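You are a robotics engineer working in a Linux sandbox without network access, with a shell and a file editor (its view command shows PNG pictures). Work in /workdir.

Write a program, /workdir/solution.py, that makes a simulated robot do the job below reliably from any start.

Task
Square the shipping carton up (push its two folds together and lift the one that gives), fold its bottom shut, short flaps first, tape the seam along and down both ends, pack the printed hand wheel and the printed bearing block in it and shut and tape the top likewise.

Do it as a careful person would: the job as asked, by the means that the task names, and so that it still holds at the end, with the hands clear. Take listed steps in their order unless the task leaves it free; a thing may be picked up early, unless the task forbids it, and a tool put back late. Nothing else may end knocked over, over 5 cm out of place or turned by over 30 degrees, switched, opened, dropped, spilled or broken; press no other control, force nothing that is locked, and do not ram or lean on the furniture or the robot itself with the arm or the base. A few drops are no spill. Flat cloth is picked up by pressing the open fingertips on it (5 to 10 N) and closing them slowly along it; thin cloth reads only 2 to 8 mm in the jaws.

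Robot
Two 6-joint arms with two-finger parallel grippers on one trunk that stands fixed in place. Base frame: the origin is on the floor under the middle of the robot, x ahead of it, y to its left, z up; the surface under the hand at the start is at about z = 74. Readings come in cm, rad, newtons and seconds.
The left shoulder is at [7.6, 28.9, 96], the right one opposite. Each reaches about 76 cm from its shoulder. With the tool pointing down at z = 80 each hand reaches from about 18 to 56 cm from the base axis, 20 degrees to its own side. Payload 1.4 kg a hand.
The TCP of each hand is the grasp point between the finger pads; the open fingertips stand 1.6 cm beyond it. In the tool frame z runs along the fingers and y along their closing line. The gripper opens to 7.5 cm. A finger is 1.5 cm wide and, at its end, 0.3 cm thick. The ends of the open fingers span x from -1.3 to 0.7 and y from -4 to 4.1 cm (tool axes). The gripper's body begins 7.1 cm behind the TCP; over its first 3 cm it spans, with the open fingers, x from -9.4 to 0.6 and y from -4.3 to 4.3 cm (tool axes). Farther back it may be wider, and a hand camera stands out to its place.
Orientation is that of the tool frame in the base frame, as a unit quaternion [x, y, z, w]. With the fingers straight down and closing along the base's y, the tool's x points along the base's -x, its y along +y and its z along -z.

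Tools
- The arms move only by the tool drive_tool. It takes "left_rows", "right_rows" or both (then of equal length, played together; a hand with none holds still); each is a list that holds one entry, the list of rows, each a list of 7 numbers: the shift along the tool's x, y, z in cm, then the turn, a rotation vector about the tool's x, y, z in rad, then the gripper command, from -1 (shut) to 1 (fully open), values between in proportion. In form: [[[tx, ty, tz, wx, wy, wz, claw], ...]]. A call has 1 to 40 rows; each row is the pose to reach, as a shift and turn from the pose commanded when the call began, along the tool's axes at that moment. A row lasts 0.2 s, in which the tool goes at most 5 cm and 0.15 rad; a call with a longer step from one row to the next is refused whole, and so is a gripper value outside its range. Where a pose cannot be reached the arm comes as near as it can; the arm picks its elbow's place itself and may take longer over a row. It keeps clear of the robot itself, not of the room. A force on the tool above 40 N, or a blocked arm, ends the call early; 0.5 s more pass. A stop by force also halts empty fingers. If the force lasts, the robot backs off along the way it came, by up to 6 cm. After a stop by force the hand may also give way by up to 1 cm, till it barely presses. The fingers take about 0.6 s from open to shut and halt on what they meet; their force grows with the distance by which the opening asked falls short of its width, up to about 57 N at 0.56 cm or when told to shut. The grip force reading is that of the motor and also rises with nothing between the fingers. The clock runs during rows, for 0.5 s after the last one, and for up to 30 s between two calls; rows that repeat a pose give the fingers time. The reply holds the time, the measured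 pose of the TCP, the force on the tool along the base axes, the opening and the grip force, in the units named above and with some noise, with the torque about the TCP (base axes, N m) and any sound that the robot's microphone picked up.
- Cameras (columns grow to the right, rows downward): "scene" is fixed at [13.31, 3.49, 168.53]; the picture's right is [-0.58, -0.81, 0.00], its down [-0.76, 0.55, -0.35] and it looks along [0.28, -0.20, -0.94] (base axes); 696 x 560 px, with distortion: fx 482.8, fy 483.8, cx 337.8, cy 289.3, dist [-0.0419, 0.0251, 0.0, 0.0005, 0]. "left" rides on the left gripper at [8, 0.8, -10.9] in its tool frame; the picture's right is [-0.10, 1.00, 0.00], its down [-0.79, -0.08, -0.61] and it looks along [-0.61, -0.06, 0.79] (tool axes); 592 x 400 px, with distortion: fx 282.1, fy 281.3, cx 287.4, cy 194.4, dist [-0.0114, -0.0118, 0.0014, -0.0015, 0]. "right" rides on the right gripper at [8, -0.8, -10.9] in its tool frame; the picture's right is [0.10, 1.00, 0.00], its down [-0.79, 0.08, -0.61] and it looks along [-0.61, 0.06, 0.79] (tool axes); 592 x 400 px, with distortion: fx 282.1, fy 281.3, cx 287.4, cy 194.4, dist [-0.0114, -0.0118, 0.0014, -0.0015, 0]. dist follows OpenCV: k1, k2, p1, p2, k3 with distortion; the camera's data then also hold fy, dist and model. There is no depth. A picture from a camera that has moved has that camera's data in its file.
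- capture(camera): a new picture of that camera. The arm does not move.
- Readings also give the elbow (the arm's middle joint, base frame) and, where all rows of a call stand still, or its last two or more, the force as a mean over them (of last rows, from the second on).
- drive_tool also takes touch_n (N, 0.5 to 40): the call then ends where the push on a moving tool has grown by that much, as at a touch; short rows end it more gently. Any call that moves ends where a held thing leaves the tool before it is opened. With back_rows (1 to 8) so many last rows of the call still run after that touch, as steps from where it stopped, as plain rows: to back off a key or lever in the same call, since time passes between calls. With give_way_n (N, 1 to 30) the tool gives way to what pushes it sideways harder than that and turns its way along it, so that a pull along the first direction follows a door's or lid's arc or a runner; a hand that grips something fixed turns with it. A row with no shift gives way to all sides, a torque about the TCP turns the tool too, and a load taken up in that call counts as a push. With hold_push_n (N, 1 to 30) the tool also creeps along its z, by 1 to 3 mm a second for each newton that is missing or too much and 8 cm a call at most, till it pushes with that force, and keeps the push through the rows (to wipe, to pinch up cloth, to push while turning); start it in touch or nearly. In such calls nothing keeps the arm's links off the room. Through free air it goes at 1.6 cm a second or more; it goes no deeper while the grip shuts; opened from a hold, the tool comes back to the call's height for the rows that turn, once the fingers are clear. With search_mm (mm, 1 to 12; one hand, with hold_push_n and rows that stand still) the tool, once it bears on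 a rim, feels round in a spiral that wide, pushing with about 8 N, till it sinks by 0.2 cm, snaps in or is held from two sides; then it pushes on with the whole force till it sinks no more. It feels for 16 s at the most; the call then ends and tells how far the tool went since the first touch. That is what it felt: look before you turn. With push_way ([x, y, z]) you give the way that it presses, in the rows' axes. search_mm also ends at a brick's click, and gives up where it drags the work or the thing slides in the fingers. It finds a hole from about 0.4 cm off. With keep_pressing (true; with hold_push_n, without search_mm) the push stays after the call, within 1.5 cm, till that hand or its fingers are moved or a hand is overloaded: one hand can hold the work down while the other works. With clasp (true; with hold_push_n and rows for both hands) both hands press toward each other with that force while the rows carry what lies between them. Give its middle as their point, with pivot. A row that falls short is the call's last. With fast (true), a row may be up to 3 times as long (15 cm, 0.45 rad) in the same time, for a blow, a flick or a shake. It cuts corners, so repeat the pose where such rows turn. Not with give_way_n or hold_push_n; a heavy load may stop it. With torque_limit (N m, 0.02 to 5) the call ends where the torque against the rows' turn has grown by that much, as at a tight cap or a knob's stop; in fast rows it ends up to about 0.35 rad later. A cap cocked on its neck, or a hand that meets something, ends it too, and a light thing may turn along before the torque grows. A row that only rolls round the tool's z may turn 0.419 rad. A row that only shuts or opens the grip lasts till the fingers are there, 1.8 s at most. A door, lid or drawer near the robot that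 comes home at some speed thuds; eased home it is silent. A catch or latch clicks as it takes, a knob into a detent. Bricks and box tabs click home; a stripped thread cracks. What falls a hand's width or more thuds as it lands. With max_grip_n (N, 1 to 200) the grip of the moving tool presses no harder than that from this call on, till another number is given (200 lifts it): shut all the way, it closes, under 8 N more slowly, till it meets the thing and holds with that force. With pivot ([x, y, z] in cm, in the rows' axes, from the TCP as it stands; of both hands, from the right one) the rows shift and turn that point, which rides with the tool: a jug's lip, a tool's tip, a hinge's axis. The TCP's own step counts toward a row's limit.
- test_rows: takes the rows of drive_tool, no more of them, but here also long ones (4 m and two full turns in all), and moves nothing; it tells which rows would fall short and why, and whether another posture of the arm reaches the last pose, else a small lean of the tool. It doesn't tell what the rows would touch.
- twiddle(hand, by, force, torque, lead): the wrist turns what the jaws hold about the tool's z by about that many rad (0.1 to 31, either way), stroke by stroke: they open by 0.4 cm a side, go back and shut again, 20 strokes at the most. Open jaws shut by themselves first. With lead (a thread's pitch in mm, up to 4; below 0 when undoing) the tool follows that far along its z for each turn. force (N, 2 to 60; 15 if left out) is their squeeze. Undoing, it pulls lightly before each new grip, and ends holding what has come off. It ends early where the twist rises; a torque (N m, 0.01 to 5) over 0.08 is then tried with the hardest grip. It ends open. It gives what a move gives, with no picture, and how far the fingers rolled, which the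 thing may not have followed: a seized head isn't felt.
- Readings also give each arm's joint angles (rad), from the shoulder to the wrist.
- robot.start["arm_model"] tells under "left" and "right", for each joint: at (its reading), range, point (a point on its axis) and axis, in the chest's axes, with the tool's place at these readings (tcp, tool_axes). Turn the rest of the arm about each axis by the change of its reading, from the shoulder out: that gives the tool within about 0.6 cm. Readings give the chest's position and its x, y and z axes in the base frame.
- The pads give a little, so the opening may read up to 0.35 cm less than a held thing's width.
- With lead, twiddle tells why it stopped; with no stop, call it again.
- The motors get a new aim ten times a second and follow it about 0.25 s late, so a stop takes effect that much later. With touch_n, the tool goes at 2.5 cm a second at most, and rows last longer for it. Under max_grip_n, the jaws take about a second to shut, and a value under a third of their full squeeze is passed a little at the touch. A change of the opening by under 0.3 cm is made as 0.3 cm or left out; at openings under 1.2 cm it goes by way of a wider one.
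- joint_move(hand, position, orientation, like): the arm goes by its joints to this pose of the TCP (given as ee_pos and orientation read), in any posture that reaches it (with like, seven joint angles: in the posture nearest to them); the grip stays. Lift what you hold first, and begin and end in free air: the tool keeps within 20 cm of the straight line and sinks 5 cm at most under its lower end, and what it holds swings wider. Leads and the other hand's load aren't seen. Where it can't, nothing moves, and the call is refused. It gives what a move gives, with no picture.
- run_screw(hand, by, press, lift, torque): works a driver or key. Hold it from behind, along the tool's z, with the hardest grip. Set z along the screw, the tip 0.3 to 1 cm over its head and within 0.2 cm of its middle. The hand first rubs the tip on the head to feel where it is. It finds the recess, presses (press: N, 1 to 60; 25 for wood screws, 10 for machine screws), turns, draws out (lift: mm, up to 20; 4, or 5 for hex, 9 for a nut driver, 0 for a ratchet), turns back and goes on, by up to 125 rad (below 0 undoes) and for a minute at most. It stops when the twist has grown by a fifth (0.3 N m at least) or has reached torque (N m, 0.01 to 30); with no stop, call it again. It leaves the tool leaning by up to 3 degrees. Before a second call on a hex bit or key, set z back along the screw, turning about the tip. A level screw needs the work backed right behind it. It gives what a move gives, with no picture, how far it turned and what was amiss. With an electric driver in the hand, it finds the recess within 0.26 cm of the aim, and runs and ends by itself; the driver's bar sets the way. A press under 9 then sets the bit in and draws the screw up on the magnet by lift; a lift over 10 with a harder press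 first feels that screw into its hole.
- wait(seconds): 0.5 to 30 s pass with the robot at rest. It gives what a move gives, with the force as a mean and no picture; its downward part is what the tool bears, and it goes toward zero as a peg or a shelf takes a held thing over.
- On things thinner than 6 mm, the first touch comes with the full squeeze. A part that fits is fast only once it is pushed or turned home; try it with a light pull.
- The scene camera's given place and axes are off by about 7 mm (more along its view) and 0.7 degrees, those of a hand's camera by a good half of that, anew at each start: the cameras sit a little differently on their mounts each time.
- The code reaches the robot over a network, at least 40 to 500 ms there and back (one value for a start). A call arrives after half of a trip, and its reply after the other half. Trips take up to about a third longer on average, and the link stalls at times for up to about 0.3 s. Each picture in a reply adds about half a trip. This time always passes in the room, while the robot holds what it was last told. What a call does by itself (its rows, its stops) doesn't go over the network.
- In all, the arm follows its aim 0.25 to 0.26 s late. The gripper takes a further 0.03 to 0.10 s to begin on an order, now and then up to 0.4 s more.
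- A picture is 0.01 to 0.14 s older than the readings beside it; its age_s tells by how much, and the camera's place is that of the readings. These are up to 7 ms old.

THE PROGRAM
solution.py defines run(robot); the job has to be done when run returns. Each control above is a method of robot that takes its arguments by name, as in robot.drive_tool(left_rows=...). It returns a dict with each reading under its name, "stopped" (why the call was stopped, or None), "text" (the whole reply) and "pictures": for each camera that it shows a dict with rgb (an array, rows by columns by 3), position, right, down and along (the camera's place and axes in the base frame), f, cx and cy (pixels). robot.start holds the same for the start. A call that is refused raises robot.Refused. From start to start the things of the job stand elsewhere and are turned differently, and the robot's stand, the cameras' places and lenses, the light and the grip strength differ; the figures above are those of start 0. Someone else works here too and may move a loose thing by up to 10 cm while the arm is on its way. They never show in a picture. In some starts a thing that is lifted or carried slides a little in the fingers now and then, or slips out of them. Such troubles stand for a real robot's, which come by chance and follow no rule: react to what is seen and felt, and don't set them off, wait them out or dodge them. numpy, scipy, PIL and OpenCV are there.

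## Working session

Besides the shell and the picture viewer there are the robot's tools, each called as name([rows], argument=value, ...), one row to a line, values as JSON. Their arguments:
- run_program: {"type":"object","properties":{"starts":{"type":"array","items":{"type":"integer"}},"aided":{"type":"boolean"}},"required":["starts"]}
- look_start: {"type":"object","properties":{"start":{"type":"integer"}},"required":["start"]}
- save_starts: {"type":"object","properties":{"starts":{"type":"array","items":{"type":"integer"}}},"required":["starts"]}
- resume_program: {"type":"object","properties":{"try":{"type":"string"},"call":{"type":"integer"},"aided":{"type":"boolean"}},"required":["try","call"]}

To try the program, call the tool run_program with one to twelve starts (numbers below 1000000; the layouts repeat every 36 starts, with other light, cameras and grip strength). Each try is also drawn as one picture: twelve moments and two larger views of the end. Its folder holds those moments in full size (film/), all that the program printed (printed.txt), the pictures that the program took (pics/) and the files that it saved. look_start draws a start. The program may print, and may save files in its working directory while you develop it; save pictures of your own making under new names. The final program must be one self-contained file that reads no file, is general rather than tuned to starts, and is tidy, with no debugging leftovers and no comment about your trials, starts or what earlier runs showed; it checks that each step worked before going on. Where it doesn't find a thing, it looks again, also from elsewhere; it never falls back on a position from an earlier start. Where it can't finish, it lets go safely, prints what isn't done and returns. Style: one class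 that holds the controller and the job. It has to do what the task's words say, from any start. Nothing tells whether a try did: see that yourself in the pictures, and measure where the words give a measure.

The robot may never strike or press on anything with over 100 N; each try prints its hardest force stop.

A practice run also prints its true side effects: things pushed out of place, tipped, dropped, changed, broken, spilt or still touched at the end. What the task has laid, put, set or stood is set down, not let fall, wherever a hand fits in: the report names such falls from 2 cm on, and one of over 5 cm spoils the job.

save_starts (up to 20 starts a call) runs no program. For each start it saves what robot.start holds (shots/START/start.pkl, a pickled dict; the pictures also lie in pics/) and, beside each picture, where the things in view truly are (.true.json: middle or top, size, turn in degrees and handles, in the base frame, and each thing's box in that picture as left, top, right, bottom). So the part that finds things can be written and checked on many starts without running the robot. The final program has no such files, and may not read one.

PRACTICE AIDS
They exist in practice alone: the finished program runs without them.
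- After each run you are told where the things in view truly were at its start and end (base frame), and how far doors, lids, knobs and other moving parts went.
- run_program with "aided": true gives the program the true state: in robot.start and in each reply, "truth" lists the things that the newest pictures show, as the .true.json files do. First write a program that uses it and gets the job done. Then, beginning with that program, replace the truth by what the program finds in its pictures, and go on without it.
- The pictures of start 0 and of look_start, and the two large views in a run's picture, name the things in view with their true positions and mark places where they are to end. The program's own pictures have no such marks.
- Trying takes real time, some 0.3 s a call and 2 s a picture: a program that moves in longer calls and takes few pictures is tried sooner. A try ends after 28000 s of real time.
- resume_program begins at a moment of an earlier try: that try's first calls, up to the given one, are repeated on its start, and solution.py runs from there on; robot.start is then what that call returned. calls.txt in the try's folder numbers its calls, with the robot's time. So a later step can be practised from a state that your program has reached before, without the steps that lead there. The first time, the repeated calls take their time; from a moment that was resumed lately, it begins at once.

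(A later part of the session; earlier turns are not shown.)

```bash
cd /workdir; cat src/3_see.py
```

```text
    # ---------------------------------------------------------------- seeing

    def capture(self, camera):
        """A view by a camera, set right as far as that is known, with the arms blanked out."""
        self.now = {**self.now, **self.robot.capture(camera=camera)}
        view = view_of(self.now["pictures"][camera])
        if camera == "scene":
            view = view._replace(lens=view.lens + self.lens_error)
        else:
            (read, read_axes), (place, axes) = self.reading(camera), self.pose(camera)
            view = view._replace(eye=place + axes @ read_axes.T @ (view.eye - read), axes=axes @ read_axes.T @ view.axes)
        for hand in set(HANDS) - {camera}:
            middles, radii = arm_balls(hand, self.joints(hand), self.width[hand], self.load[hand])
            for pixel, distance, radius in zip(project(view, middles), depth(view, middles), radii + 1):
                if distance > radius and np.abs(pixel).max() < 3000:
                    cv2.circle(view.open, tuple(np.int32(pixel)), int(radius * view.lens[0] / distance), 0, -1)
        return view

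    def sight(self, hand, q, targets):
        """Room between an arm and the scene camera's lines of sight to the targets."""
        middles, radii = arm_balls(hand, q, self.width[hand], self.load[hand])
        offset = middles - self.eye
        along = np.maximum(offset @ unit(targets - self.eye).T, 0)
        return (np.sqrt(np.maximum((offset ** 2).sum(-1)[..., None] - along ** 2, 0)).min(-1) - radii).min(-1)

    def look(self, targets):
        """Takes the arms out of the scene camera's view of the targets and gives that view."""
        goals = {}
        for hand in HANDS:
            now = self.joints(hand)
            if self.sight(hand, now, targets) > 1.5:
                continue
            poses = [(V(6, 30 * SIDE[hand], height) + reach * heading(SIDE[hand] * swing),
                      Rz(SIDE[hand] * swing) @ leaning(X, tilt))
                     for swing, reach, height, tilt in product(range(-15, 106, 15), (24, 32, 42), (86, 98), (0, 30))]
            poses = [pose for pose in poses if inverse(hand, pose)[1] > 0.1]
            q = np.array([inverse(hand, pose)[0] for pose in poses])
            merit = (np.minimum(self.sight(hand, q, targets), 4) + 10 * np.minimum(self.clearance(hand, q, without=("arm",)) - 4, 0)
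                     - np.abs(q - now).max(1) - 0.3 * np.abs(q - now).sum(1))
            if np.abs(q - now).max(1)[np.argmax(merit)] > 0.1:
                goals[hand] = poses[np.argmax(merit)]
        if goals:
            self.travel(goals)
        return self.capture("scene")

    def views(self, targets):
        """One view of the targets after another: by the scene camera, then by the hands' cameras from several places."""
        yield self.look(targets)
        places = [(hand, V(6, 30 * SIDE[hand], 102) + 28 * heading(swing), swing) for hand, swing in product(HANDS, (0, -35, 35))]
        for hand, place, swing in sorted(places, key=lambda at: np.linalg.norm(at[1] + 20 * heading(at[2]) - targets.mean(0))):
            if self.ease(hand, [(place, Rz(swing) @ DOWN)], 7.5, ("arm",)) == 1:
                self.give_room(hand)
                self.travel({hand: (place, Rz(swing) @ DOWN, 7.5)})
                yield self.capture("scene")
                yield self.capture(hand)

    def survey(self):
        """Finds the table's edges and the things on it, and sets the scene camera right by the fingertips."""
        self.carton, self.things = None, {}
        table = V(*product((28, 45, 62), range(-62, 26, 12), [TABLE]))
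        for view in self.views(table):
            if self.see_table(view):
                break
        else:
            raise Trouble("the carton or the leaflet is not to be seen")
        self.calibrate()
        if not self.see_table(self.look(table)):
            self.see_carton()
        self.find_missing()
        self.gun_home = self.things["gun"]
        self.plan_stands()

    def see_table(self, view):
        """Reads the whole layout from one view. Tells whether the flat carton and the leaflet show in it."""
        share, place, yaw = spot(view, "flat carton", (25, -50), (68, 20), range(-90, 90, 10))
        if share < 0.6:
            return False
        judge = carton_judge(view)
        carton = max((fit_carton(judge, resting(place, Rz(yaw + flip) @ LYING, 2, (0, 0, 0, 0)), 0.4) for flip in (0, 180)),
                     key=lambda fit: fit[0])[1]
        share, place, yaw = spot(blanked(view, carton), "leaflet", (carton.centre[0] + 8, -50), (95, 20), range(-16, 17, 8))
        if share < 0.3:
            return False
        self.carton, self.seen, self.leaflet = carton, carton, Thing(place - X, yaw - 2)
        self.things = {name: thing for name in SIZE if (thing := self.locate(view, name))}
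        places = np.array([thing.centre for thing in self.things.values()] + [carton.centre + V(-9, 12, 0)])
        edge, side = table_edges(view)
        self.edge, self.side = min(edge, places[:, 0].min() - 2), max(side, places[:, 1].max() + 2)
        return True

    def calibrate(self):
        """Holds shut fingertips over the flat carton, across the scene camera's line of sight, and sees how far off they show."""
        options, shifts = [], []
        for hand, aside, way, tilt in product(HANDS, (6, 0, -6), range(-90, 91, 15), (30, 42, 55)):
            behind = self.carton.centre + aside * self.carton.axes[:, 0]
            ray, R = unit(behind - self.eye), leaning(heading(way), tilt)
            tip = behind + ray * 6 / ray[2]
            q, reach = inverse(hand, (tip - R @ TIP, R))
            if reach > 0.15 and self.clearance(hand, q, 0, ("arm",)) > 2:
                room = self.sight(hand, q, tip[None] + 3 * unit(R[:, 2] - ray * (ray @ R[:, 2])))
                options.append((min(room, 2) - 3 * max(R[:, 2] @ ray, 0.35) - np.linalg.norm(tip[:2] - (43, -10)) / 100, hand, tip, R))
        for _ in range(min(4, len(options))):
            _, hand, tip, R = max(options, key=lambda option: option[0])
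            options = [(merit - 0.4 * (other == hand) * (apart((tip, R), pose)[1] < 0.2), other, *pose) for merit, other, *pose in options]
            self.give_room(hand)
            self.travel({hand: (tip - R @ TIP, R, 0)})
            self.grip(0, hand)
            view = self.capture("scene")
            shift, match = fingertip_shift(view._replace(open=np.ones_like(view.open)), self.pose(hand))
            near = [other for other in shifts if np.linalg.norm(other - shift) < 0.9 * view.lens[0] / depth(view, tip)]
            if match > 0.65 and near:
                self.lens_error = self.lens_error + V(0, 0, *np.mean(near + [shift], 0))
                return
            shifts += [shift] * (match > 0.65)
        raise Trouble("the fingertips don't show in the scene camera")

    def locate(self, view, name, near=None, least=0.5):
        """A part or the gun as it shows in a view, anywhere on the table or near a place; or None."""
        low, high = ((16, -80 if name == "gun" else -50), (82, 36)) if near is None else (near - 12, near + 12)
        share, place, yaw = spot(view, name, low, high, YAWS[name])
        return Thing(place + SIZE[name][2] / 2 * Z, yaw) if share > least else None

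    def find_missing(self):
        """Looks for the loose things whose places are not known. A part may have fallen into the carton."""
        for name in sorted(set(SIZE) - set(self.things) - self.packed):
            targets = V(*product((28, 45, 62), range(-64, -15, 12) if name == "gun" else range(-22, 27, 12), [TABLE]))
            thing = next(filter(None, (self.locate(view, name) for view in self.views(targets))), None)
            if thing is None:
                raise Trouble("the " + name + " is not to be seen")
            if name in PARTS and self.top_is_up() and box_distance(thing.centre + Z, carton_box(self.carton)) < 0:
                self.packed.add(name)
            else:
                self.things[name] = thing

    def see_close(self, hand, name):
        """Looks at a thing with the hand that is about to take it."""
        known = self.things.pop(name)
        thing = self.locate(self.capture(hand), name, known.centre, 0.3)
        if thing is None:
            raise Trouble("the " + name + " is gone")
        turned = wrap(thing.yaw - known.yaw, 360 if name == "gun" else 180) * (name != "wheel")
        shift = thing.centre - known.centre
        off = np.linalg.norm(shift + (Rz(known.yaw + turned) - Rz(known.yaw)) @ GUN_GRIP * (name == "gun"))
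        if off > 2.5 or abs(turned) > 20:
            self.things[name] = thing
            raise Trouble("the " + name + " was moved")
        trust = np.interp(max(off, abs(turned) / 7), (1.2, 2.5), (0.35, 0.8))
        self.things[name] = Thing(known.centre + trust * shift, known.yaw + trust * turned)
        return self.things[name]

    def see_carton(self):
        """Sees how the carton lies now, starting from how it should, and where the other things are. Gives the view."""
        for view in self.views(np.vstack([panels(self.carton), panels(self.seen)]).reshape(-1, 3)):
            judge = carton_judge(view)
            merit, carton = fit_carton(judge, self.carton, 1.3)
            for limit, guesses in ((0.08, lambda: [self.seen]), (0.2, lambda: tumbled(view, judge, self.seen))):
                for guess in guesses() if misfit(view, carton) > limit else []:
                    merit, carton = max((merit + 20, carton), fit_carton(judge, guess, 2), key=lambda fit: fit[0])
                    merit = judge(carton)
            if misfit(view, carton) < 0.25 and sample(view.open, project(view, panels(carton))).mean() > 0.6:
                self.carton = self.seen = carton
                for name, thing in self.things.items():
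                    self.things[name] = self.locate(blanked(view, carton), name, thing.centre, 0.62) or thing
                return view
        raise Trouble("the carton is not to be seen")

    def check_carton(self):
        """Makes sure that the carton was not moved while the hands came to it."""
        judge = carton_judge(self.capture("scene"))
        merit, carton = fit_carton(judge, self.carton, 4, flaps=False)
        if merit > judge(self.carton) + 45 and apart(carton, self.carton)[0] > 2:
            self.carton = carton
            raise Trouble("the carton was moved")
```

```bash
cd /workdir; cat src/4_steps.py
```

```text
    # ---------------------------------------------------------------- the wheel and the block

    def grasps(self, name, thing, most_tilt=50):
        """Poses from which to take a part, the most upright first."""
        found = []
        yaws = [(thing.yaw + flip + skew, abs(skew)) for flip in (0, 180) for skew in (0, -20, 20)]
        for (yaw, skew), pitch, roll, along in product(
                yaws if name == "block" else [(yaw, 0) for yaw in range(-150, 151, 15)],
                (0, 15, -15, 30, -30, 40, 48), (0, 12, -12), (0, -2.2) if name == "block" else (0,)):
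            tilt = np.hypot(pitch, roll)
            if tilt <= most_tilt:
                place = thing.centre * V(1, 1, 0) + (TABLE + 0.9 + abs(roll) / 20) * Z
                place = place + along * heading(thing.yaw) * np.sign(cos(yaw - thing.yaw))
                R = Rz(yaw) @ Ry(-pitch) @ Rx(roll) @ DOWN
                place = place + (R[:, 2] * V(1, 1, 0)) * 0.8
                cost = abs(pitch) + 2 * abs(roll) + skew - 8 * along + (name == "wheel") * abs(yaw) / 30
                found.append((cost, (place - R @ TIP, R)))
        return [pose for _, pose in sorted(found, key=lambda grasp: grasp[0])]

    def best_grasp(self, name, then, most_tilt=50):
        """The hand and the pose for taking a part, such that then(hand, grip) finds a way on; or None."""
        thing, best = self.things[name], (0, None)
        for pose, hand in product(self.grasps(name, thing, most_tilt), HANDS):
            if inverse(hand, pose)[1] > 0.02:
                ease = self.ease(hand, [pose, self.above(pose)], 7.5, (name, "arm"))
                if ease > best[0]:
                    ease = min(ease, then(hand, self.in_hand(thing, pose))[0])
                best = max(best, (ease, (hand, pose)), key=lambda option: option[0])
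                if ease >= 0.7:
                    break
        return best[1]

    @staticmethod
    def in_hand(thing, pose):
        """A thing's middle and axes in the tool's axes."""
        return pose[1].T @ (thing.centre - pose[0]), pose[1].T @ Rz(thing.yaw)

    def placing(self, hand, name, grip, spot):
        """Ease and pose for setting a part down at a spot."""
        middle, axes = grip
        radial = azimuth(spot - SHOULDER * V(1, -SIDE[hand], 1)) - azimuth(axes[1]) + 90
        options = []
        for off in (0, -25, 25, -50, 50):
            R = Rz(radial + off) @ axes.T
            down = (spot + 0.2 * Z - R @ middle, R)
            options.append((self.ease(hand, [down, self.above(down)], 7, (name, "arm")) - abs(off) / 500, down))
        return max(options, key=lambda option: option[0])

    @staticmethod
    def above(pose, height=6):
        return pose[0] + height * unit(Z - pose[1][:, 2]), pose[1]

    def pick(self, name, then, most_tilt=50):
        """Takes a part. Gives the hand and how it holds the part."""
        grasp = self.best_grasp(name, then, most_tilt)
        if grasp is None:
            raise Trouble("the " + name + " is out of reach")
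        (hand, pose), planned = grasp, self.things[name]
        self.give_room(hand)
        self.travel({hand: (*self.above(pose), 7.5)})
        thing = self.see_close(hand, name)
        turn = Rz(thing.yaw - planned.yaw)
        pose = (thing.centre + turn @ (pose[0] - planned.centre), turn @ pose[1])
        self.follow({hand: [self.above(pose, 4), pose]}, speed=1.5)
        del self.things[name]
        if self.grip(0, hand, force=25) < 0.6:
            self.follow({hand: [(*pose, 7.5), self.above(pose)]})
            raise Trouble("the fingers missed the " + name)
        grip = self.in_hand(thing, pose)
        self.load[hand] = np.array([[*grip[0], 1.2]])
        self.put_down[hand] = lambda: self.set_down(hand, name, grip, thing.centre)
        self.follow({hand: [self.above(pose)]})
        return hand, grip

    def free_spot(self, name, outlines, hands):
        """The best place for a part outside these outlines and near to these hands, and how much better it is."""
        spots = np.array([self.things[name].centre] + [
            (x, y, TABLE + SIZE[name][2] / 2) for x in np.arange(self.edge + 3.5, 62, 1)
            for y in np.arange(self.side - 3.5, -35, -1) if x < self.foot(y) - 4 or y > self.leaflet.centre[1] + 28])
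        hulls = [cv2.convexHull(np.float32(outline[..., :2]).reshape(-1, 2)) for outline in outlines + [panels(self.carton)]]
        room = np.array([min(-cv2.pointPolygonTest(hull, tuple(spot[:2]), True) for hull in hulls) for spot in spots])
        room -= SIZE[name][0] / 2
        for ball in np.vstack([thing_balls(other, thing) for other, thing in self.things.items() if other != name]):
            room[1:] = np.minimum(room[1:], np.linalg.norm(spots[1:] - ball[:3], axis=1) - ball[3] - 3.5)
        far = sum(np.maximum(np.hypot(spots[:, 0] - 6, spots[:, 1] - 30 * SIDE[hand]) - 54, 0) for hand in hands)
        brink = np.maximum(5.5 - np.minimum(spots[:, 0] - self.edge, self.side - spots[:, 1]), 0)
        merit = np.minimum(room, 2.5) - 0.25 * (far + np.maximum(29 - spots[:, 0], 0)) - 0.3 * brink
        best = 1 + np.argmax((merit - 0.01 * np.linalg.norm(spots - spots[0], axis=1))[1:])
        return spots[best], merit[best] - merit[0]

    def store(self, name, spot):
        hand, grip = self.pick(name, lambda hand, grip: self.placing(hand, name, grip, spot))
        self.set_down(hand, name, grip, spot)

    def set_down(self, hand, name, grip, spot):
        load, self.load[hand] = self.load[hand], None
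        pose = self.placing(hand, name, grip, spot)[1]
        self.load[hand] = load
        self.travel({hand: self.above(pose)}, speed=3)
        self.follow({hand: [pose]}, speed=1.2)
        self.let_go(hand, name)
        self.things[name] = Thing(spot, azimuth(pose[1] @ grip[1][:, 0]))
        self.follow({hand: [self.above(pose)]}, hold=0)

    def let_go(self, hand, name):
        if self.now[hand + "_width"] < 0.6:
            raise Trouble("the " + name + " slipped out")
        self.grip(min(self.now[hand + "_width"] + 1.6, 7.5), hand)
        self.load[hand] = None
        del self.put_down[hand]

    def clear_away(self, outlines):
        """Moves the parts that lie within these outlines or far off."""
        for name in sorted(set(PARTS) & set(self.things), key=lambda part: -self.things[part].centre[0]):
            spot, gain = self.free_spot(name, outlines, ("left",))
            if gain > 1.3:
                self.store(name, spot)

    def packing(self, hand, name, grip):
        """Ease and poses for setting a part on the carton's floor: the block along one long wall, the wheel along the other."""
        middle, axes = grip
        centre, along = self.carton.centre * V(1, 1, 0), heading(self.long_axis())
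        aside = np.cross(Z, along) * (-1 if name == "block" else 1)
        options = []
        for pitch in (0, 8, 15, 20):
            R = leaning(along, pitch)
            tilted = Rot.from_rotvec(np.cross(aside, Z) * np.radians(11)).as_matrix() @ R
            height = TABLE + 2 * BOARD + 0.3 + np.abs((tilted @ axes)[2]) @ SIZE[name] / 2 - (tilted @ middle)[2]
            place = centre + (0.19 * pitch - 0.2) * along
            poses = [(place + (TABLE + 22) * Z, leaning(along, pitch + 12)), (place + (TABLE + 13) * Z, R),
                     (place + aside * (3.2 if name == "block" else 2.2) + height * Z, tilted)]
            level = np.degrees(np.arccos(min((R @ axes)[2, 2], 1)))
            options.append((self.ease(hand, poses, 3.0, ("carton", "arm", name)) - pitch / 200 - level / 150, poses))
        return max(options, key=lambda option: option[0])

    def pack(self, name):
        def then(hand, grip):
            return self.packing(hand, name, grip)
        if not self.best_grasp(name, then, 33):
            self.store(name, self.free_spot(name, [], HANDS)[0])
        hand, grip = self.pick(name, then, 33)
        poses = then(hand, grip)[1]
        self.travel({hand: poses[0]}, speed=3)
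        self.follow({hand: poses[1:]}, speed=1.2)
        if apart(self.reading(hand), poses[2])[0] > 2.5:
            raise Trouble("the " + name + " does not go into the carton")
        self.let_go(hand, name)
        self.follow({hand: [poses[1], poses[0], (*poses[0], 7.5)]})
        if self.locate(self.capture(hand), name, self.carton.centre, 0.15):
            self.packed.add(name)
        self.find_missing()

    # ---------------------------------------------------------------- the flat carton

    def plan_stands(self):
        """Chooses where the carton stands to be taped, bottom up and top up: a place and a yaw for each."""
        found, things, self.things = self.carton, self.things, {}
        self.load["right"] = self.gun_load(GUN_HOLD, GUN_GRIP)
        least = min(max(self.gun_pose(self.gun_home, DOWN)[0][1] + 29, -15), self.side - 12)
        for top in (False, True):
            def stand(x, y, yaw):
                self.carton = resting((x, y), Rz(yaw) @ (np.eye(3) if top else BOTTOM_UP), 90, (90, 90, 90 * top, 0))
            options, best = [], (-99, None)
            for x, y, yaw in product(max(self.edge + 11.5, 39) + np.arange(0, 7, 1.5),
                                     np.arange(least, min(6, self.side - 11), 2), range(-40, -10, 3)):
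                stand(x, y, yaw)
                q, reach = self.gun_joints(FAR_WAY + NEAR_WAY)
                room = self.clearance("right", q, 2.2, ("carton", "arm")).min()
                options.append((min(room, 12 * reach - 1, 2) - (0.01 if top else 0.1) * y + 0.02 * yaw - 0.05 * x, x, y, yaw))
            for merit, x, y, yaw in sorted(options, reverse=True):
                if merit > best[0]:
                    stand(x, y, yaw)
                    ease = min(self.flap_press()[0], self.anchor_press()[0])
                    stand(x, y, yaw - 5)
                    ease = min(ease, self.fold_way("left", True)[0] + 0.5) if merit + 2 * ease - 2 > best[0] else ease
                    best = max(best, (merit + 2 * ease - 2, (V(x, y, 0), yaw)), key=lambda option: option[0])
            self.stands[top] = best[1]
        self.carton, self.things, self.load["right"] = found, things, None

    def work_room(self):
        """The outlines that the standing carton takes until the parts are packed."""
        (stand, yaw), place = self.stands[False], self.square_place()
        states = [(place, 90, 45), (place, 90, 90), (place, 61, 140), (self.pack_place(), 0, 90)]
        states += [(place + f * (stand - place), 90 + f * wrap(yaw - 90, 180), 90) for f in (0.25, 0.5, 0.75, 1)]
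        return [panels(resting(at, Rz(turn) @ BOTTOM_UP, shear, (0, 0, 0, 0))) for at, turn, shear in states]

    def flat_way(self):
        """Places and yaws through which the flat carton slides to where it can be squared."""
        gun = thing_balls("gun", self.things["gun"])
        start, yaw = self.carton.centre, azimuth(self.carton.axes[:, 2])

        def gun_room(place, turn):
            R = Rz(turn) @ self.fold_grip("right", 0)
            tip = place * V(1, 1, 0) - (LONG + SHORT + 1.5) * heading(turn + 90) + TABLE * Z
            middles, radii = arm_balls("right", inverse("right", (tip - R @ TIP, R))[0], 0)
            return (np.linalg.norm(middles[:, None] - gun[:, :3], axis=-1) - gun[:, 3] - radii[:, None]).min()
        end = V(min(max(45.5, self.edge + 12), self.foot(V(-30, 0)).min() - 14), min(self.side - 30, -17), start[2])
        while gun_room(end, 0) < 2 and end[1] < self.side - 22.5:
            end[1] += 0.5
        if (abs(yaw) < 7 and -1.5 < start[0] - end[0] < 3.5 and -2 < start[1] - end[1] < 4 and start[1] < self.side - 21.5
                and gun_room(start, yaw) > min(0.5, gun_room(end, 0) - 1)):
            return [(start, yaw)]
        best = (-99, None)
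        for bulge in product((0, -3, -6, -9), (0, 3, 6)):
            way = [(start + f * (end - start) + sin(180 * f) * V(*bulge, 0), (1 - f) * yaw) for f in np.linspace(0, 1, 9)]
            room = 2.0
            for place, turn in way[1:-1]:
                box = (place + 2.5 * Z, Rz(turn), V(12.4, 18.3, 3))
                corners = place + V(*product((-12.4, 12.4), (-18.3, 18.3), [0])) @ Rz(turn).T
                room = min(room, (box_distance(gun[:, :3], box) - gun[:, 3]).min(), place[0] - self.edge - 9,
                           (self.foot(corners[:, 1]) - corners[:, 0]).min())
            best = max(best, (room - 0.1 * np.linalg.norm(bulge), way), key=lambda option: option[0])
        return best[1]

    def make_room(self, way):
        outlines = [panels(resting(place, Rz(yaw) @ LYING, 2, (0, 0, 0, 0))) for place, yaw in way]
        place, yaw = way[-1]
        hand = place + np.array(list(product((-2, 3), (18, 23), [0]))) @ Rz(yaw).T
        self.clear_away(outlines + [hand] + self.work_room())

    def slide_along(self, way):
        """Presses on the flat carton with both hands and slides it through places and yaws."""
        yaw = way[0][1]
        spot = heading(90 - np.clip(yaw / 2, -45, 45)) * (12 if abs(yaw) > 45 else 15)

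        def presses(hand, back, tilt):
            tips = np.array([(place + Rz(turn) @ (SIDE[hand] * spot - back * X)) * V(1, 1, 0) for place, turn in way])
            drags = [unit(b - a + 1e-6) for a, b in zip(tips, tips[1:])]
            stops = [(tips[0], 4, 0 * Z), (tips[0], 0.5, 0 * Z), (tips[0], -0.3, -4 * Z),
                     *[(tip + 0.5 * drag, -0.3, 2 * drag - 4 * Z) for tip, drag in zip(tips[1:], drags)],
                     (tips[-1], 0.3, 0 * Z), (tips[-1], 4, 0 * Z)]
            return [(*touching(hand, tip + (TABLE + 0.9 + height) * Z,
                               leaning(unit(tip - V(6, 30 * SIDE[hand], 0)), tilt), force), 0) for tip, height, force in stops]
        ways = {hand: max([(self.ease(hand, presses(hand, back, tilt), 0) - back / 30 - tilt / 300, presses(hand, back, tilt))
                           for back, tilt in product((0, 4) if abs(yaw) < 45 else (0,), (15, 28, 40))],
                          key=lambda option: option[0])[1] for hand in HANDS}
        self.travel({hand: ways[hand][0] for hand in HANDS})
        self.check_carton()
        self.follow({hand: ways[hand][1:-2] for hand in HANDS}, speed=1.2, hold=2)
        self.follow({hand: ways[hand][-2:] for hand in HANDS}, speed=1.2, hold=0)
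        self.carton = resting(way[-1][0], LYING, self.carton.shear, self.carton.flaps)

    def fold_grip(self, hand, yaw, tilt=35):
        """The tool's axes for pushing on a fold of the lying carton."""
        return Rz(yaw) @ Rx(-SIDE[hand] * tilt) @ Ry(-15 * (hand == "right")) @ DOWN

    def at_fold(self, hand, place, force=(0, 0, 0), tilt=35):
        """The command that puts the shut fingertips at a place beside the lying carton."""
        return (*touching(hand, place, self.fold_grip(hand, azimuth(self.carton.axes[:, 2]), tilt), force), 0)

    def set_on_table(self, hand, place):
        """Lowers the fingertips to a place on the table. Gives the place at which the hand feels it."""
< truncated lines 253-294 >
...", corner, -2 * Z)]}, speed=1, hold=0)
            way = [arc(3, 3), arc(2, 0, 2), arc(15, 0, 3)]
        else:
            self.follow({"right": [arc(45, 6), arc(65, 2), arc(85, 2, -0.8), arc(107, 2, -1.2)],
                         "left": [self.at_fold("left", corner, -2 * Z, tilt) for tilt in (35, 40, 48, 52)]}, speed=1)
            self.wait(25)
            way = [arc(85, 0, -0.8), arc(65, 0), arc(52, 0), arc(47, 0, 4)]
            self.carton = resting(corner - left * (LONG + 4.4), self.carton.axes, 55, self.carton.flaps)
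        self.follow({"right": way}, speed=1, hold=0)
        self.follow({"left": [self.shifted("left", 2 * left + 4 * Z)]}, hold=0)
        return 0.15 if stiff else -0.1 if met else -0.23

    def stand_up(self):
        """Takes the lying carton by the uppermost flap of its near end and stands it on its far end."""
        carton, options = self.carton, []
        taped = carton.axes[0, 2] < 0
        away = carton.axes[:, 2] * (-1 if taped else 1)
        if taped:
            end, deep, tall, back = self.pack_place(), 2 * LONG, 2 * WALL - 0.4, 0
        else:
            end, deep, tall, back = self.square_place(), 2 * SHORT * sin(carton.shear), FLAP + 2 * WALL, SHORT * cos(carton.shear)
        yaw = azimuth(away)
        for hand, aside, steep, flat in product(HANDS[::-1], (0,) if taped else (0, 2.5, -2.5), (80, 74), (10, 16, 22, 30)):
            def hold(share, tipped, pitch, lift=0.0, width=0.0, out=0.0):
                R = Rz(yaw * (1 - share)) @ Ry(min(pitch, steep)) @ frame(X, SIDE[hand] * Y)
                swing = deep * sin(min(tipped, flat - 10)) * away
                hinge = ((1 - share) * (first + swing) + share * last) * V(1, 1, 0)
                height = TABLE + BOARD / 2 + deep * cos(tipped) + tall * sin(tipped) + lift
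                return hinge + height * Z - (4.9 + out) * R[:, 2], R, width
            first = carton.centre + Rz(yaw) @ V(0.4 * taped - WALL, aside - back, 0)
            last = end + V(deep / 2, aside - back, 0)
            sink = 0.4 - 4.9 * sin(flat)
            way = [hold(0, 0, flat + 14, sink + 3, 7, 5.5), hold(0, 0, flat + 7, sink - 1.8, 7, 5.5), hold(0, 0, flat, sink, 7),
                   hold(0, 0, flat, sink, 2.5), hold(0, flat - 10, flat), hold(0.1, flat - 2, flat), hold(0.35, 36, 40, 0.5), hold(0.55, 52, 55, 1),
                   hold(0.75, 70, 72, 1.5), hold(1, 90, 80, 2.5), hold(1, 90, 80, -1.5)]
            leave = [hold(1, 90, 76, 0, 4.5, 3), hold(1, 90, 66, 0, 4.5, 5.5)]
            options.append((self.ease(hand, way + leave, 4.5) - flat / 100 - abs(aside) / 100, hand, way, leave))
        _, hand, way, leave = max(options, key=lambda option: option[0])
        self.give_room(hand)
        self.travel({hand: way[0]})
        self.check_carton()
        self.follow({hand: way[1:4]}, speed=1.5, hold=0)
        self.follow({hand: way[4:5]}, speed=1, hold=0, max_grip_n=30)
        self.pinch(hand)
        self.follow({hand: way[5:-1]}, speed=1.2, turn=0.08, hold=2)
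        self.touch(hand, way[-1])
        self.grip(4.5, hand)
        self.follow({hand: leave}, speed=1.5, hold=0)
        self.carton = resting(end, Ry(90) @ Rz(-yaw) @ carton.axes, carton.shear, carton.flaps)

    def pinch(self, *hands):
        if self.grip(0, *hands, force=30) < 0.12:
            self.grip(5, *hands)
            self.follow({hand: [self.above(self.aim[hand])] for hand in hands}, hold=0)
            raise Trouble("the fingers missed the flap")

    # ---------------------------------------------------------------- the standing carton

    def long_axis(self, near=0):
        return near + wrap(azimuth(self.carton.axes[:, 0]) - near, 180)

    def rim(self):
        """The middle of the carton's upper end, level with the hinges of the long flaps."""
        return self.carton.centre + WALL * Z

    def top_is_up(self):
        return self.carton.axes[2, 2] > 0.5

    def set_flaps(self, long, angle):
        flaps = self.carton.flaps.copy()
        flaps[int(self.top_is_up()), 1 - long::2] = angle
        self.carton = self.carton._replace(flaps=flaps)

    def stands_at(self, place, yaw, leeway=1.0):
        return abs(wrap(yaw - self.long_axis(), 180)) < 4.5 * leeway and np.linalg.norm((place - self.rim())[:2]) < 1.8 * leeway

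    def turn(self, place, yaw):
        """Takes the standing carton by a long flap and sets it at this place, with its long axis along this yaw."""
        start, options = self.rim(), []
        shift = (place - start) * V(1, 1, 0)
        least = wrap(yaw - self.long_axis(), 180)
        for twist, hand, wall, lean, tilt in product([least] + [least - np.sign(least) * 180] * int(abs(least) > 50),
                                                     HANDS[::-1], (1, -1), (1, -1), (25, 12, 38)):
            along = heading(self.long_axis())
            R = leaning(lean * along, tilt)
            spot = wall * SHORT * np.cross(Z, along) - 2 * lean * along + 6.2 * Z
            way = [(start + spot + 4.5 * Z - 2 * lean * along, R, 4.9), (start + spot, R, 4.9)]
            way += [(start + f * shift + Rz(f * twist) @ spot + min(1, 8 * f, 8 - 8 * f) * Z, Rz(f * twist) @ R, 0)
                    for f in np.linspace(0.1, 1, 10)]
            way.append((way[-1][0] + 4.2 * Z - Rz(twist) @ along * 2 * lean, way[-1][1], 4.9))
            options.append((self.ease(hand, way, 4.9) - abs(twist) / 1000 - abs(tilt - 25) / 200, hand, way, twist))
        _, hand, way, twist = max(options, key=lambda option: option[0])
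        self.give_room(hand)
        self.travel({hand: way[0]})
        self.check_carton()
        self.follow({hand: way[1:2]}, speed=1.5)
        self.pinch(hand)
        self.follow({hand: way[2:-1]}, speed=1.5, turn=0.1, hold=2)
        self.grip(4.9, hand)
        self.follow({hand: way[-1:]}, speed=1.5, hold=0)
        self.carton = self.carton._replace(centre=self.carton.centre + shift, axes=Rz(twist) @ self.carton.axes)

    def twist(self):
        """Both hands take the short flaps, bend the walls past square for a time, and tuck the flaps in at square,
        with the pads of the outer fingers, which don't slip."""
        start, yaw, shear = self.rim(), self.long_axis(90), self.carton.shear
        shift = (self.square_place() - start) * V(1, 1, 0)
        over = 140 if shear < 95 else 70
        stops = [(0, shear, 4.5, 6), (0, shear, 0, 6), *[(f, shear + f * (over - shear), 0.5, 0) for f in np.linspace(0, 1, 6)],
                 (1, (over + 92) / 2, 0.5, 0), (1, 92, 0, 0)]
        tucks = [(0, 5.7, 0, 0), (15, 5.7, 3, 12), (30, 5.7, 8, 16), (45, 5.6, 14, 18), (60, 5.5, 20, 19), (80, 5.3, 24, 21),
                 (100, 5.1, 25, 22), (70, 5.3, 20, 5), (40, 5.7, 12, 0), (10, 9.5, 5, 0)]

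        def grips(hand, tilt):
            poses, inward = [], -SIDE[hand] * Y
            for share, angle, lift, width in stops:
                turn = yaw + share * (90 - yaw) - 0.6 * max(angle - 92, 0)
                wall = heading(turn + angle - 180)
                place = start + share * shift + SIDE[hand] * LONG * heading(turn) + (5.8 + lift) * Z - (1 + lift / 2.5) * wall
                poses.append((place, leaning(wall, tilt), width))
            for angle, radius, bend, moment in tucks:
                place = start + shift - LONG * inward - 0.4 * Z + radius * (inward * sin(angle) + Z * cos(angle))
                R = Rx(-SIDE[hand] * bend) @ leaning(X, np.interp(angle, (20, 70), (tilt, 10)))
                force = (inward * cos(angle) - Z * sin(angle)) * moment / radius
                poses.append((*touching(hand, place, R, force, V(0, SIDE[hand] * 1.9, 1.6)), 3.8))
            return poses
        ways = self.best_pair({hand: [grips(hand, tilt) for tilt in (20, 10, 30, 40)] for hand in HANDS}, 4.5)
        self.travel({hand: ways[hand][0] for hand in HANDS})
        self.check_carton()
        self.follow({hand: ways[hand][1:2] for hand in HANDS}, speed=1.5)
        self.pinch(*HANDS)
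        self.follow({hand: ways[hand][2:8] for hand in HANDS}, speed=1.2, turn=0.1)
        for _ in range(2):
            self.wait(29 if shear < 70 else 8)
        self.follow({hand: ways[hand][8:10] for hand in HANDS}, speed=1.2, turn=0.1, hold=2)
        self.grip(3.8, *HANDS)
        self.follow({hand: ways[hand][10:] for hand in HANDS}, speed=1, hold=0)
        self.carton = resting(start + shift, Rz(90) @ BOTTOM_UP, 90, (50, 0, 0, 0))

    def inward(self, hand, long):
        """The way in which the flap on a hand's side folds."""
        return -SIDE[hand] * heading(self.long_axis(0) + 90 if long else self.long_axis(90))

    def fold_way(self, hand, long, fresh=True):
        """Ease, and stops in and out, for one hand to fold the flap on its side. Fresh creases are broken in turn,
        while the other hand backs the light carton: low on its own flap, where that won't give, or on the wall."""
        inward = self.inward(hand, long)
        hinge = self.rim() - inward * SHORT if long else self.rim() - inward * LONG - 0.4 * Z

        def on_flap(angle, radius, share, gap=0.3):
            normal = inward * cos(angle) - Z * sin(angle)
            tilt = 52 if long else np.interp(angle, (25, 75, 145), (50, 35, 23))
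            return (hinge + radius * (inward * sin(angle) + Z * cos(angle)) - gap * normal, tilt,
                    normal * share * CREASE[long] / radius)

        def backing(depth, height, angle, radius, share, gap=0.3):
            return hinge + height * Z + (depth - gap) * inward, 50, inward * cos(angle) * share * CREASE[long] / radius
        clear = (0, 5.8, 0, 2.5)
        half = [clear, (0, 5.8, 0, 0.8), (14, 5.8, 1.1), (28, 5.9, 1.5), (42, 5.8, 1.5)]
        whole = half + [(57, 5.6, 1.3), (73, 5.3, 1.2), (90, 5, 1.2), (65, 5.3, 0.2), (35, 5.8, 0, 2.5)]
        turns = [("right", half, (0.3, 2.5)), ("left", whole, (0.9, 1.5)), ("right", whole, (0, -1.3))] if fresh else []
        way_in = [on_flap(*stop) if hand == pusher else backing(*back, *stop)
                  for pusher, stops, back in turns for stop in stops + [clear]] + [on_flap(10, 5.8, 0, 2.5)]
        if long:
            stops = [(45, 5.4, 0), (65, 5, 0.4), (90, 4.7, 1.2)]
            back = [(75, 4.8, 0.6), (60, 5, 0.3), (40, 5.3, 0), (20, 5.5, 0, 3)]
        else:
            last = 128 if self.top_is_up() else 145
            stops = [(45, 5.6, 0), (75, 5, 0.6), (90, 4.5, 1.05), (105, 4.2, 1.15), (120, 4, 1.15), (last, 4, 1.25)]
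            back = [(last - 10, 4, 0.4), (105, 4.3, 0.2), (90, 4.5, 0), (60, 5, 0), (30, 5.5, 0, 3)]
        options = []
        for skew in range(0, 41, 8):
            ways = [[(*touching(hand, place, Ry(-skew) @ leaning(inward, tilt), force), 1.5, place, force @ inward)
                     for place, tilt, force in way]
                    for way in (way_in + [on_flap(*stop) for stop in stops], [on_flap(*stop) for stop in back])]
            options.append((self.ease(hand, ways[0] + ways[1], 1.5) - skew / 200, *ways))
        return max(options, key=lambda option: option[0])

    def fold(self, long):
        """Both hands fold a pair of flaps in from the sides, and hold them until the creases have set. Where they push
        against each other, the soft arms are driven on until the fingertips have got as far as they should."""
        ways = {hand: self.fold_way(hand, long, long or self.top_is_up()) for hand in HANDS}
        self.travel({hand: ways[hand][1][0] for hand in HANDS})
        self.check_carton()
        inward, trim, way = np.array([self.inward(hand, long) for hand in HANDS]), np.zeros(2), []
        for stops in zip(*[ways[hand][1][1:] for hand in HANDS]):
            steered = stops[0][4] > 2.5
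            for _ in range(3 if steered else 1):
                way.append([(stop[0] + more * along, stop[1]) for stop, more, along in zip(stops, trim, inward)])
                if not steered:
                    trim = 0.4 * trim
                    break
                self.follow(dict(zip(HANDS, zip(*way))), speed=1)
                way, lag = [], V(*[(stop[3] - self.tip(hand)) @ along for hand, stop, along in zip(HANDS, stops, inward)])
                trim = np.clip(trim + 0.8 * lag, -1, 3)
                if lag.sum() < 1:
                    break
        self.follow(dict(zip(HANDS, zip(*way))), speed=1)
        self.wait(27 if long or self.top_is_up() else 4)
        self.follow({hand: ways[hand][2] for hand in HANDS}, speed=1.2, hold=0)
        self.set_flaps(long, 53 if long else 90)

    def tip_over(self):
        """Clasps the long walls at their near upper corners, with the pads of the outer fingers. Lifted there, the
        carton swings its far lower edge back; then it is rolled over that edge onto its far wall."""
        carton, yaw, tall = self.carton, self.long_axis(), WALL + FLAP
        edge = np.clip(self.edge + 17, 44, self.foot(carton.centre[1] + V(-8, 8)).min() - 12) - tall
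        corner = carton.axes.T @ (Rz(yaw) @ V(2.1 - LONG, 0, WALL - 1.9))
        stops = [(0, 3, 0, 3), (0, 1, 0, 0), (0, 0, 5, 0), *[(f, 0, 5, 0.5 + 3 * f) for f in np.linspace(0.1, 0.6, 6)],
                 *[(f, 0, 5, 0) for f in np.linspace(0.6, 1, 5)], (1, 0, 5, -1.3), (1, 1, 0, -1), (1, 3, 0, 3)]

        def tipped(share):
            turn = yaw * max(1 - share / 0.6, 0)
            x = np.interp(share, (0, 0.6, 1), (carton.centre[0] + LONG, edge - 2, edge))
            x += tall * sin(90 * share) - LONG * cos(90 * share)
            return resting((x, carton.centre[1]), Rz(turn) @ Ry(90 * share) @ Rz(-yaw) @ carton.axes, 90, carton.flaps), turn

        def clasps(hand, pitches):
            poses = []
            for share, gap, force, lift in stops:
                now, turn = tipped(share)
                outward = SIDE[hand] * heading(90 + turn)
                R = Rz(turn) @ Ry(-np.interp(share, (0, 0.6, 1), pitches)) @ Rx(-SIDE[hand] * 33) @ DOWN
                place = now.centre + now.axes @ corner + outward * (SHORT + BOARD / 2 + gap) + lift * Z
                poses.append((*touching(hand, place, R, -force * outward, V(0, SIDE[hand] * 3.75, 1.6)), 7.5))
            return poses
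        ways = self.best_pair({hand: [clasps(hand, pitches) for pitches in product((30, 40, 15), (0, 12, 25), (10, 25, 35))]
                               for hand in HANDS}, 7.5)
        self.travel({hand: ways[hand][0] for hand in HANDS})
        self.check_carton()
        self.follow({hand: ways[hand][1:3] for hand in HANDS}, speed=0.8)
        self.follow({hand: ways[hand][3:9] for hand in HANDS}, speed=1, hold=3)
        self.follow({hand: ways[hand][9:-2] for hand in HANDS}, speed=1)
        self.follow({hand: ways[hand][-2:] for hand in HANDS}, speed=0.8, hold=0)
        self.carton = tipped(1)[0]

    def square_place(self):
        x, y, _ = np.minimum(self.stands[False][0], 45)
        return V(x, min(y, max(self.side - 24, x - 55)), 0)

    def pack_place(self):
        return V(np.clip(self.edge + 10.5, 39.5, 45), min(self.stands[False][0][1], max(self.side - 22, -10), -5), 0)
```

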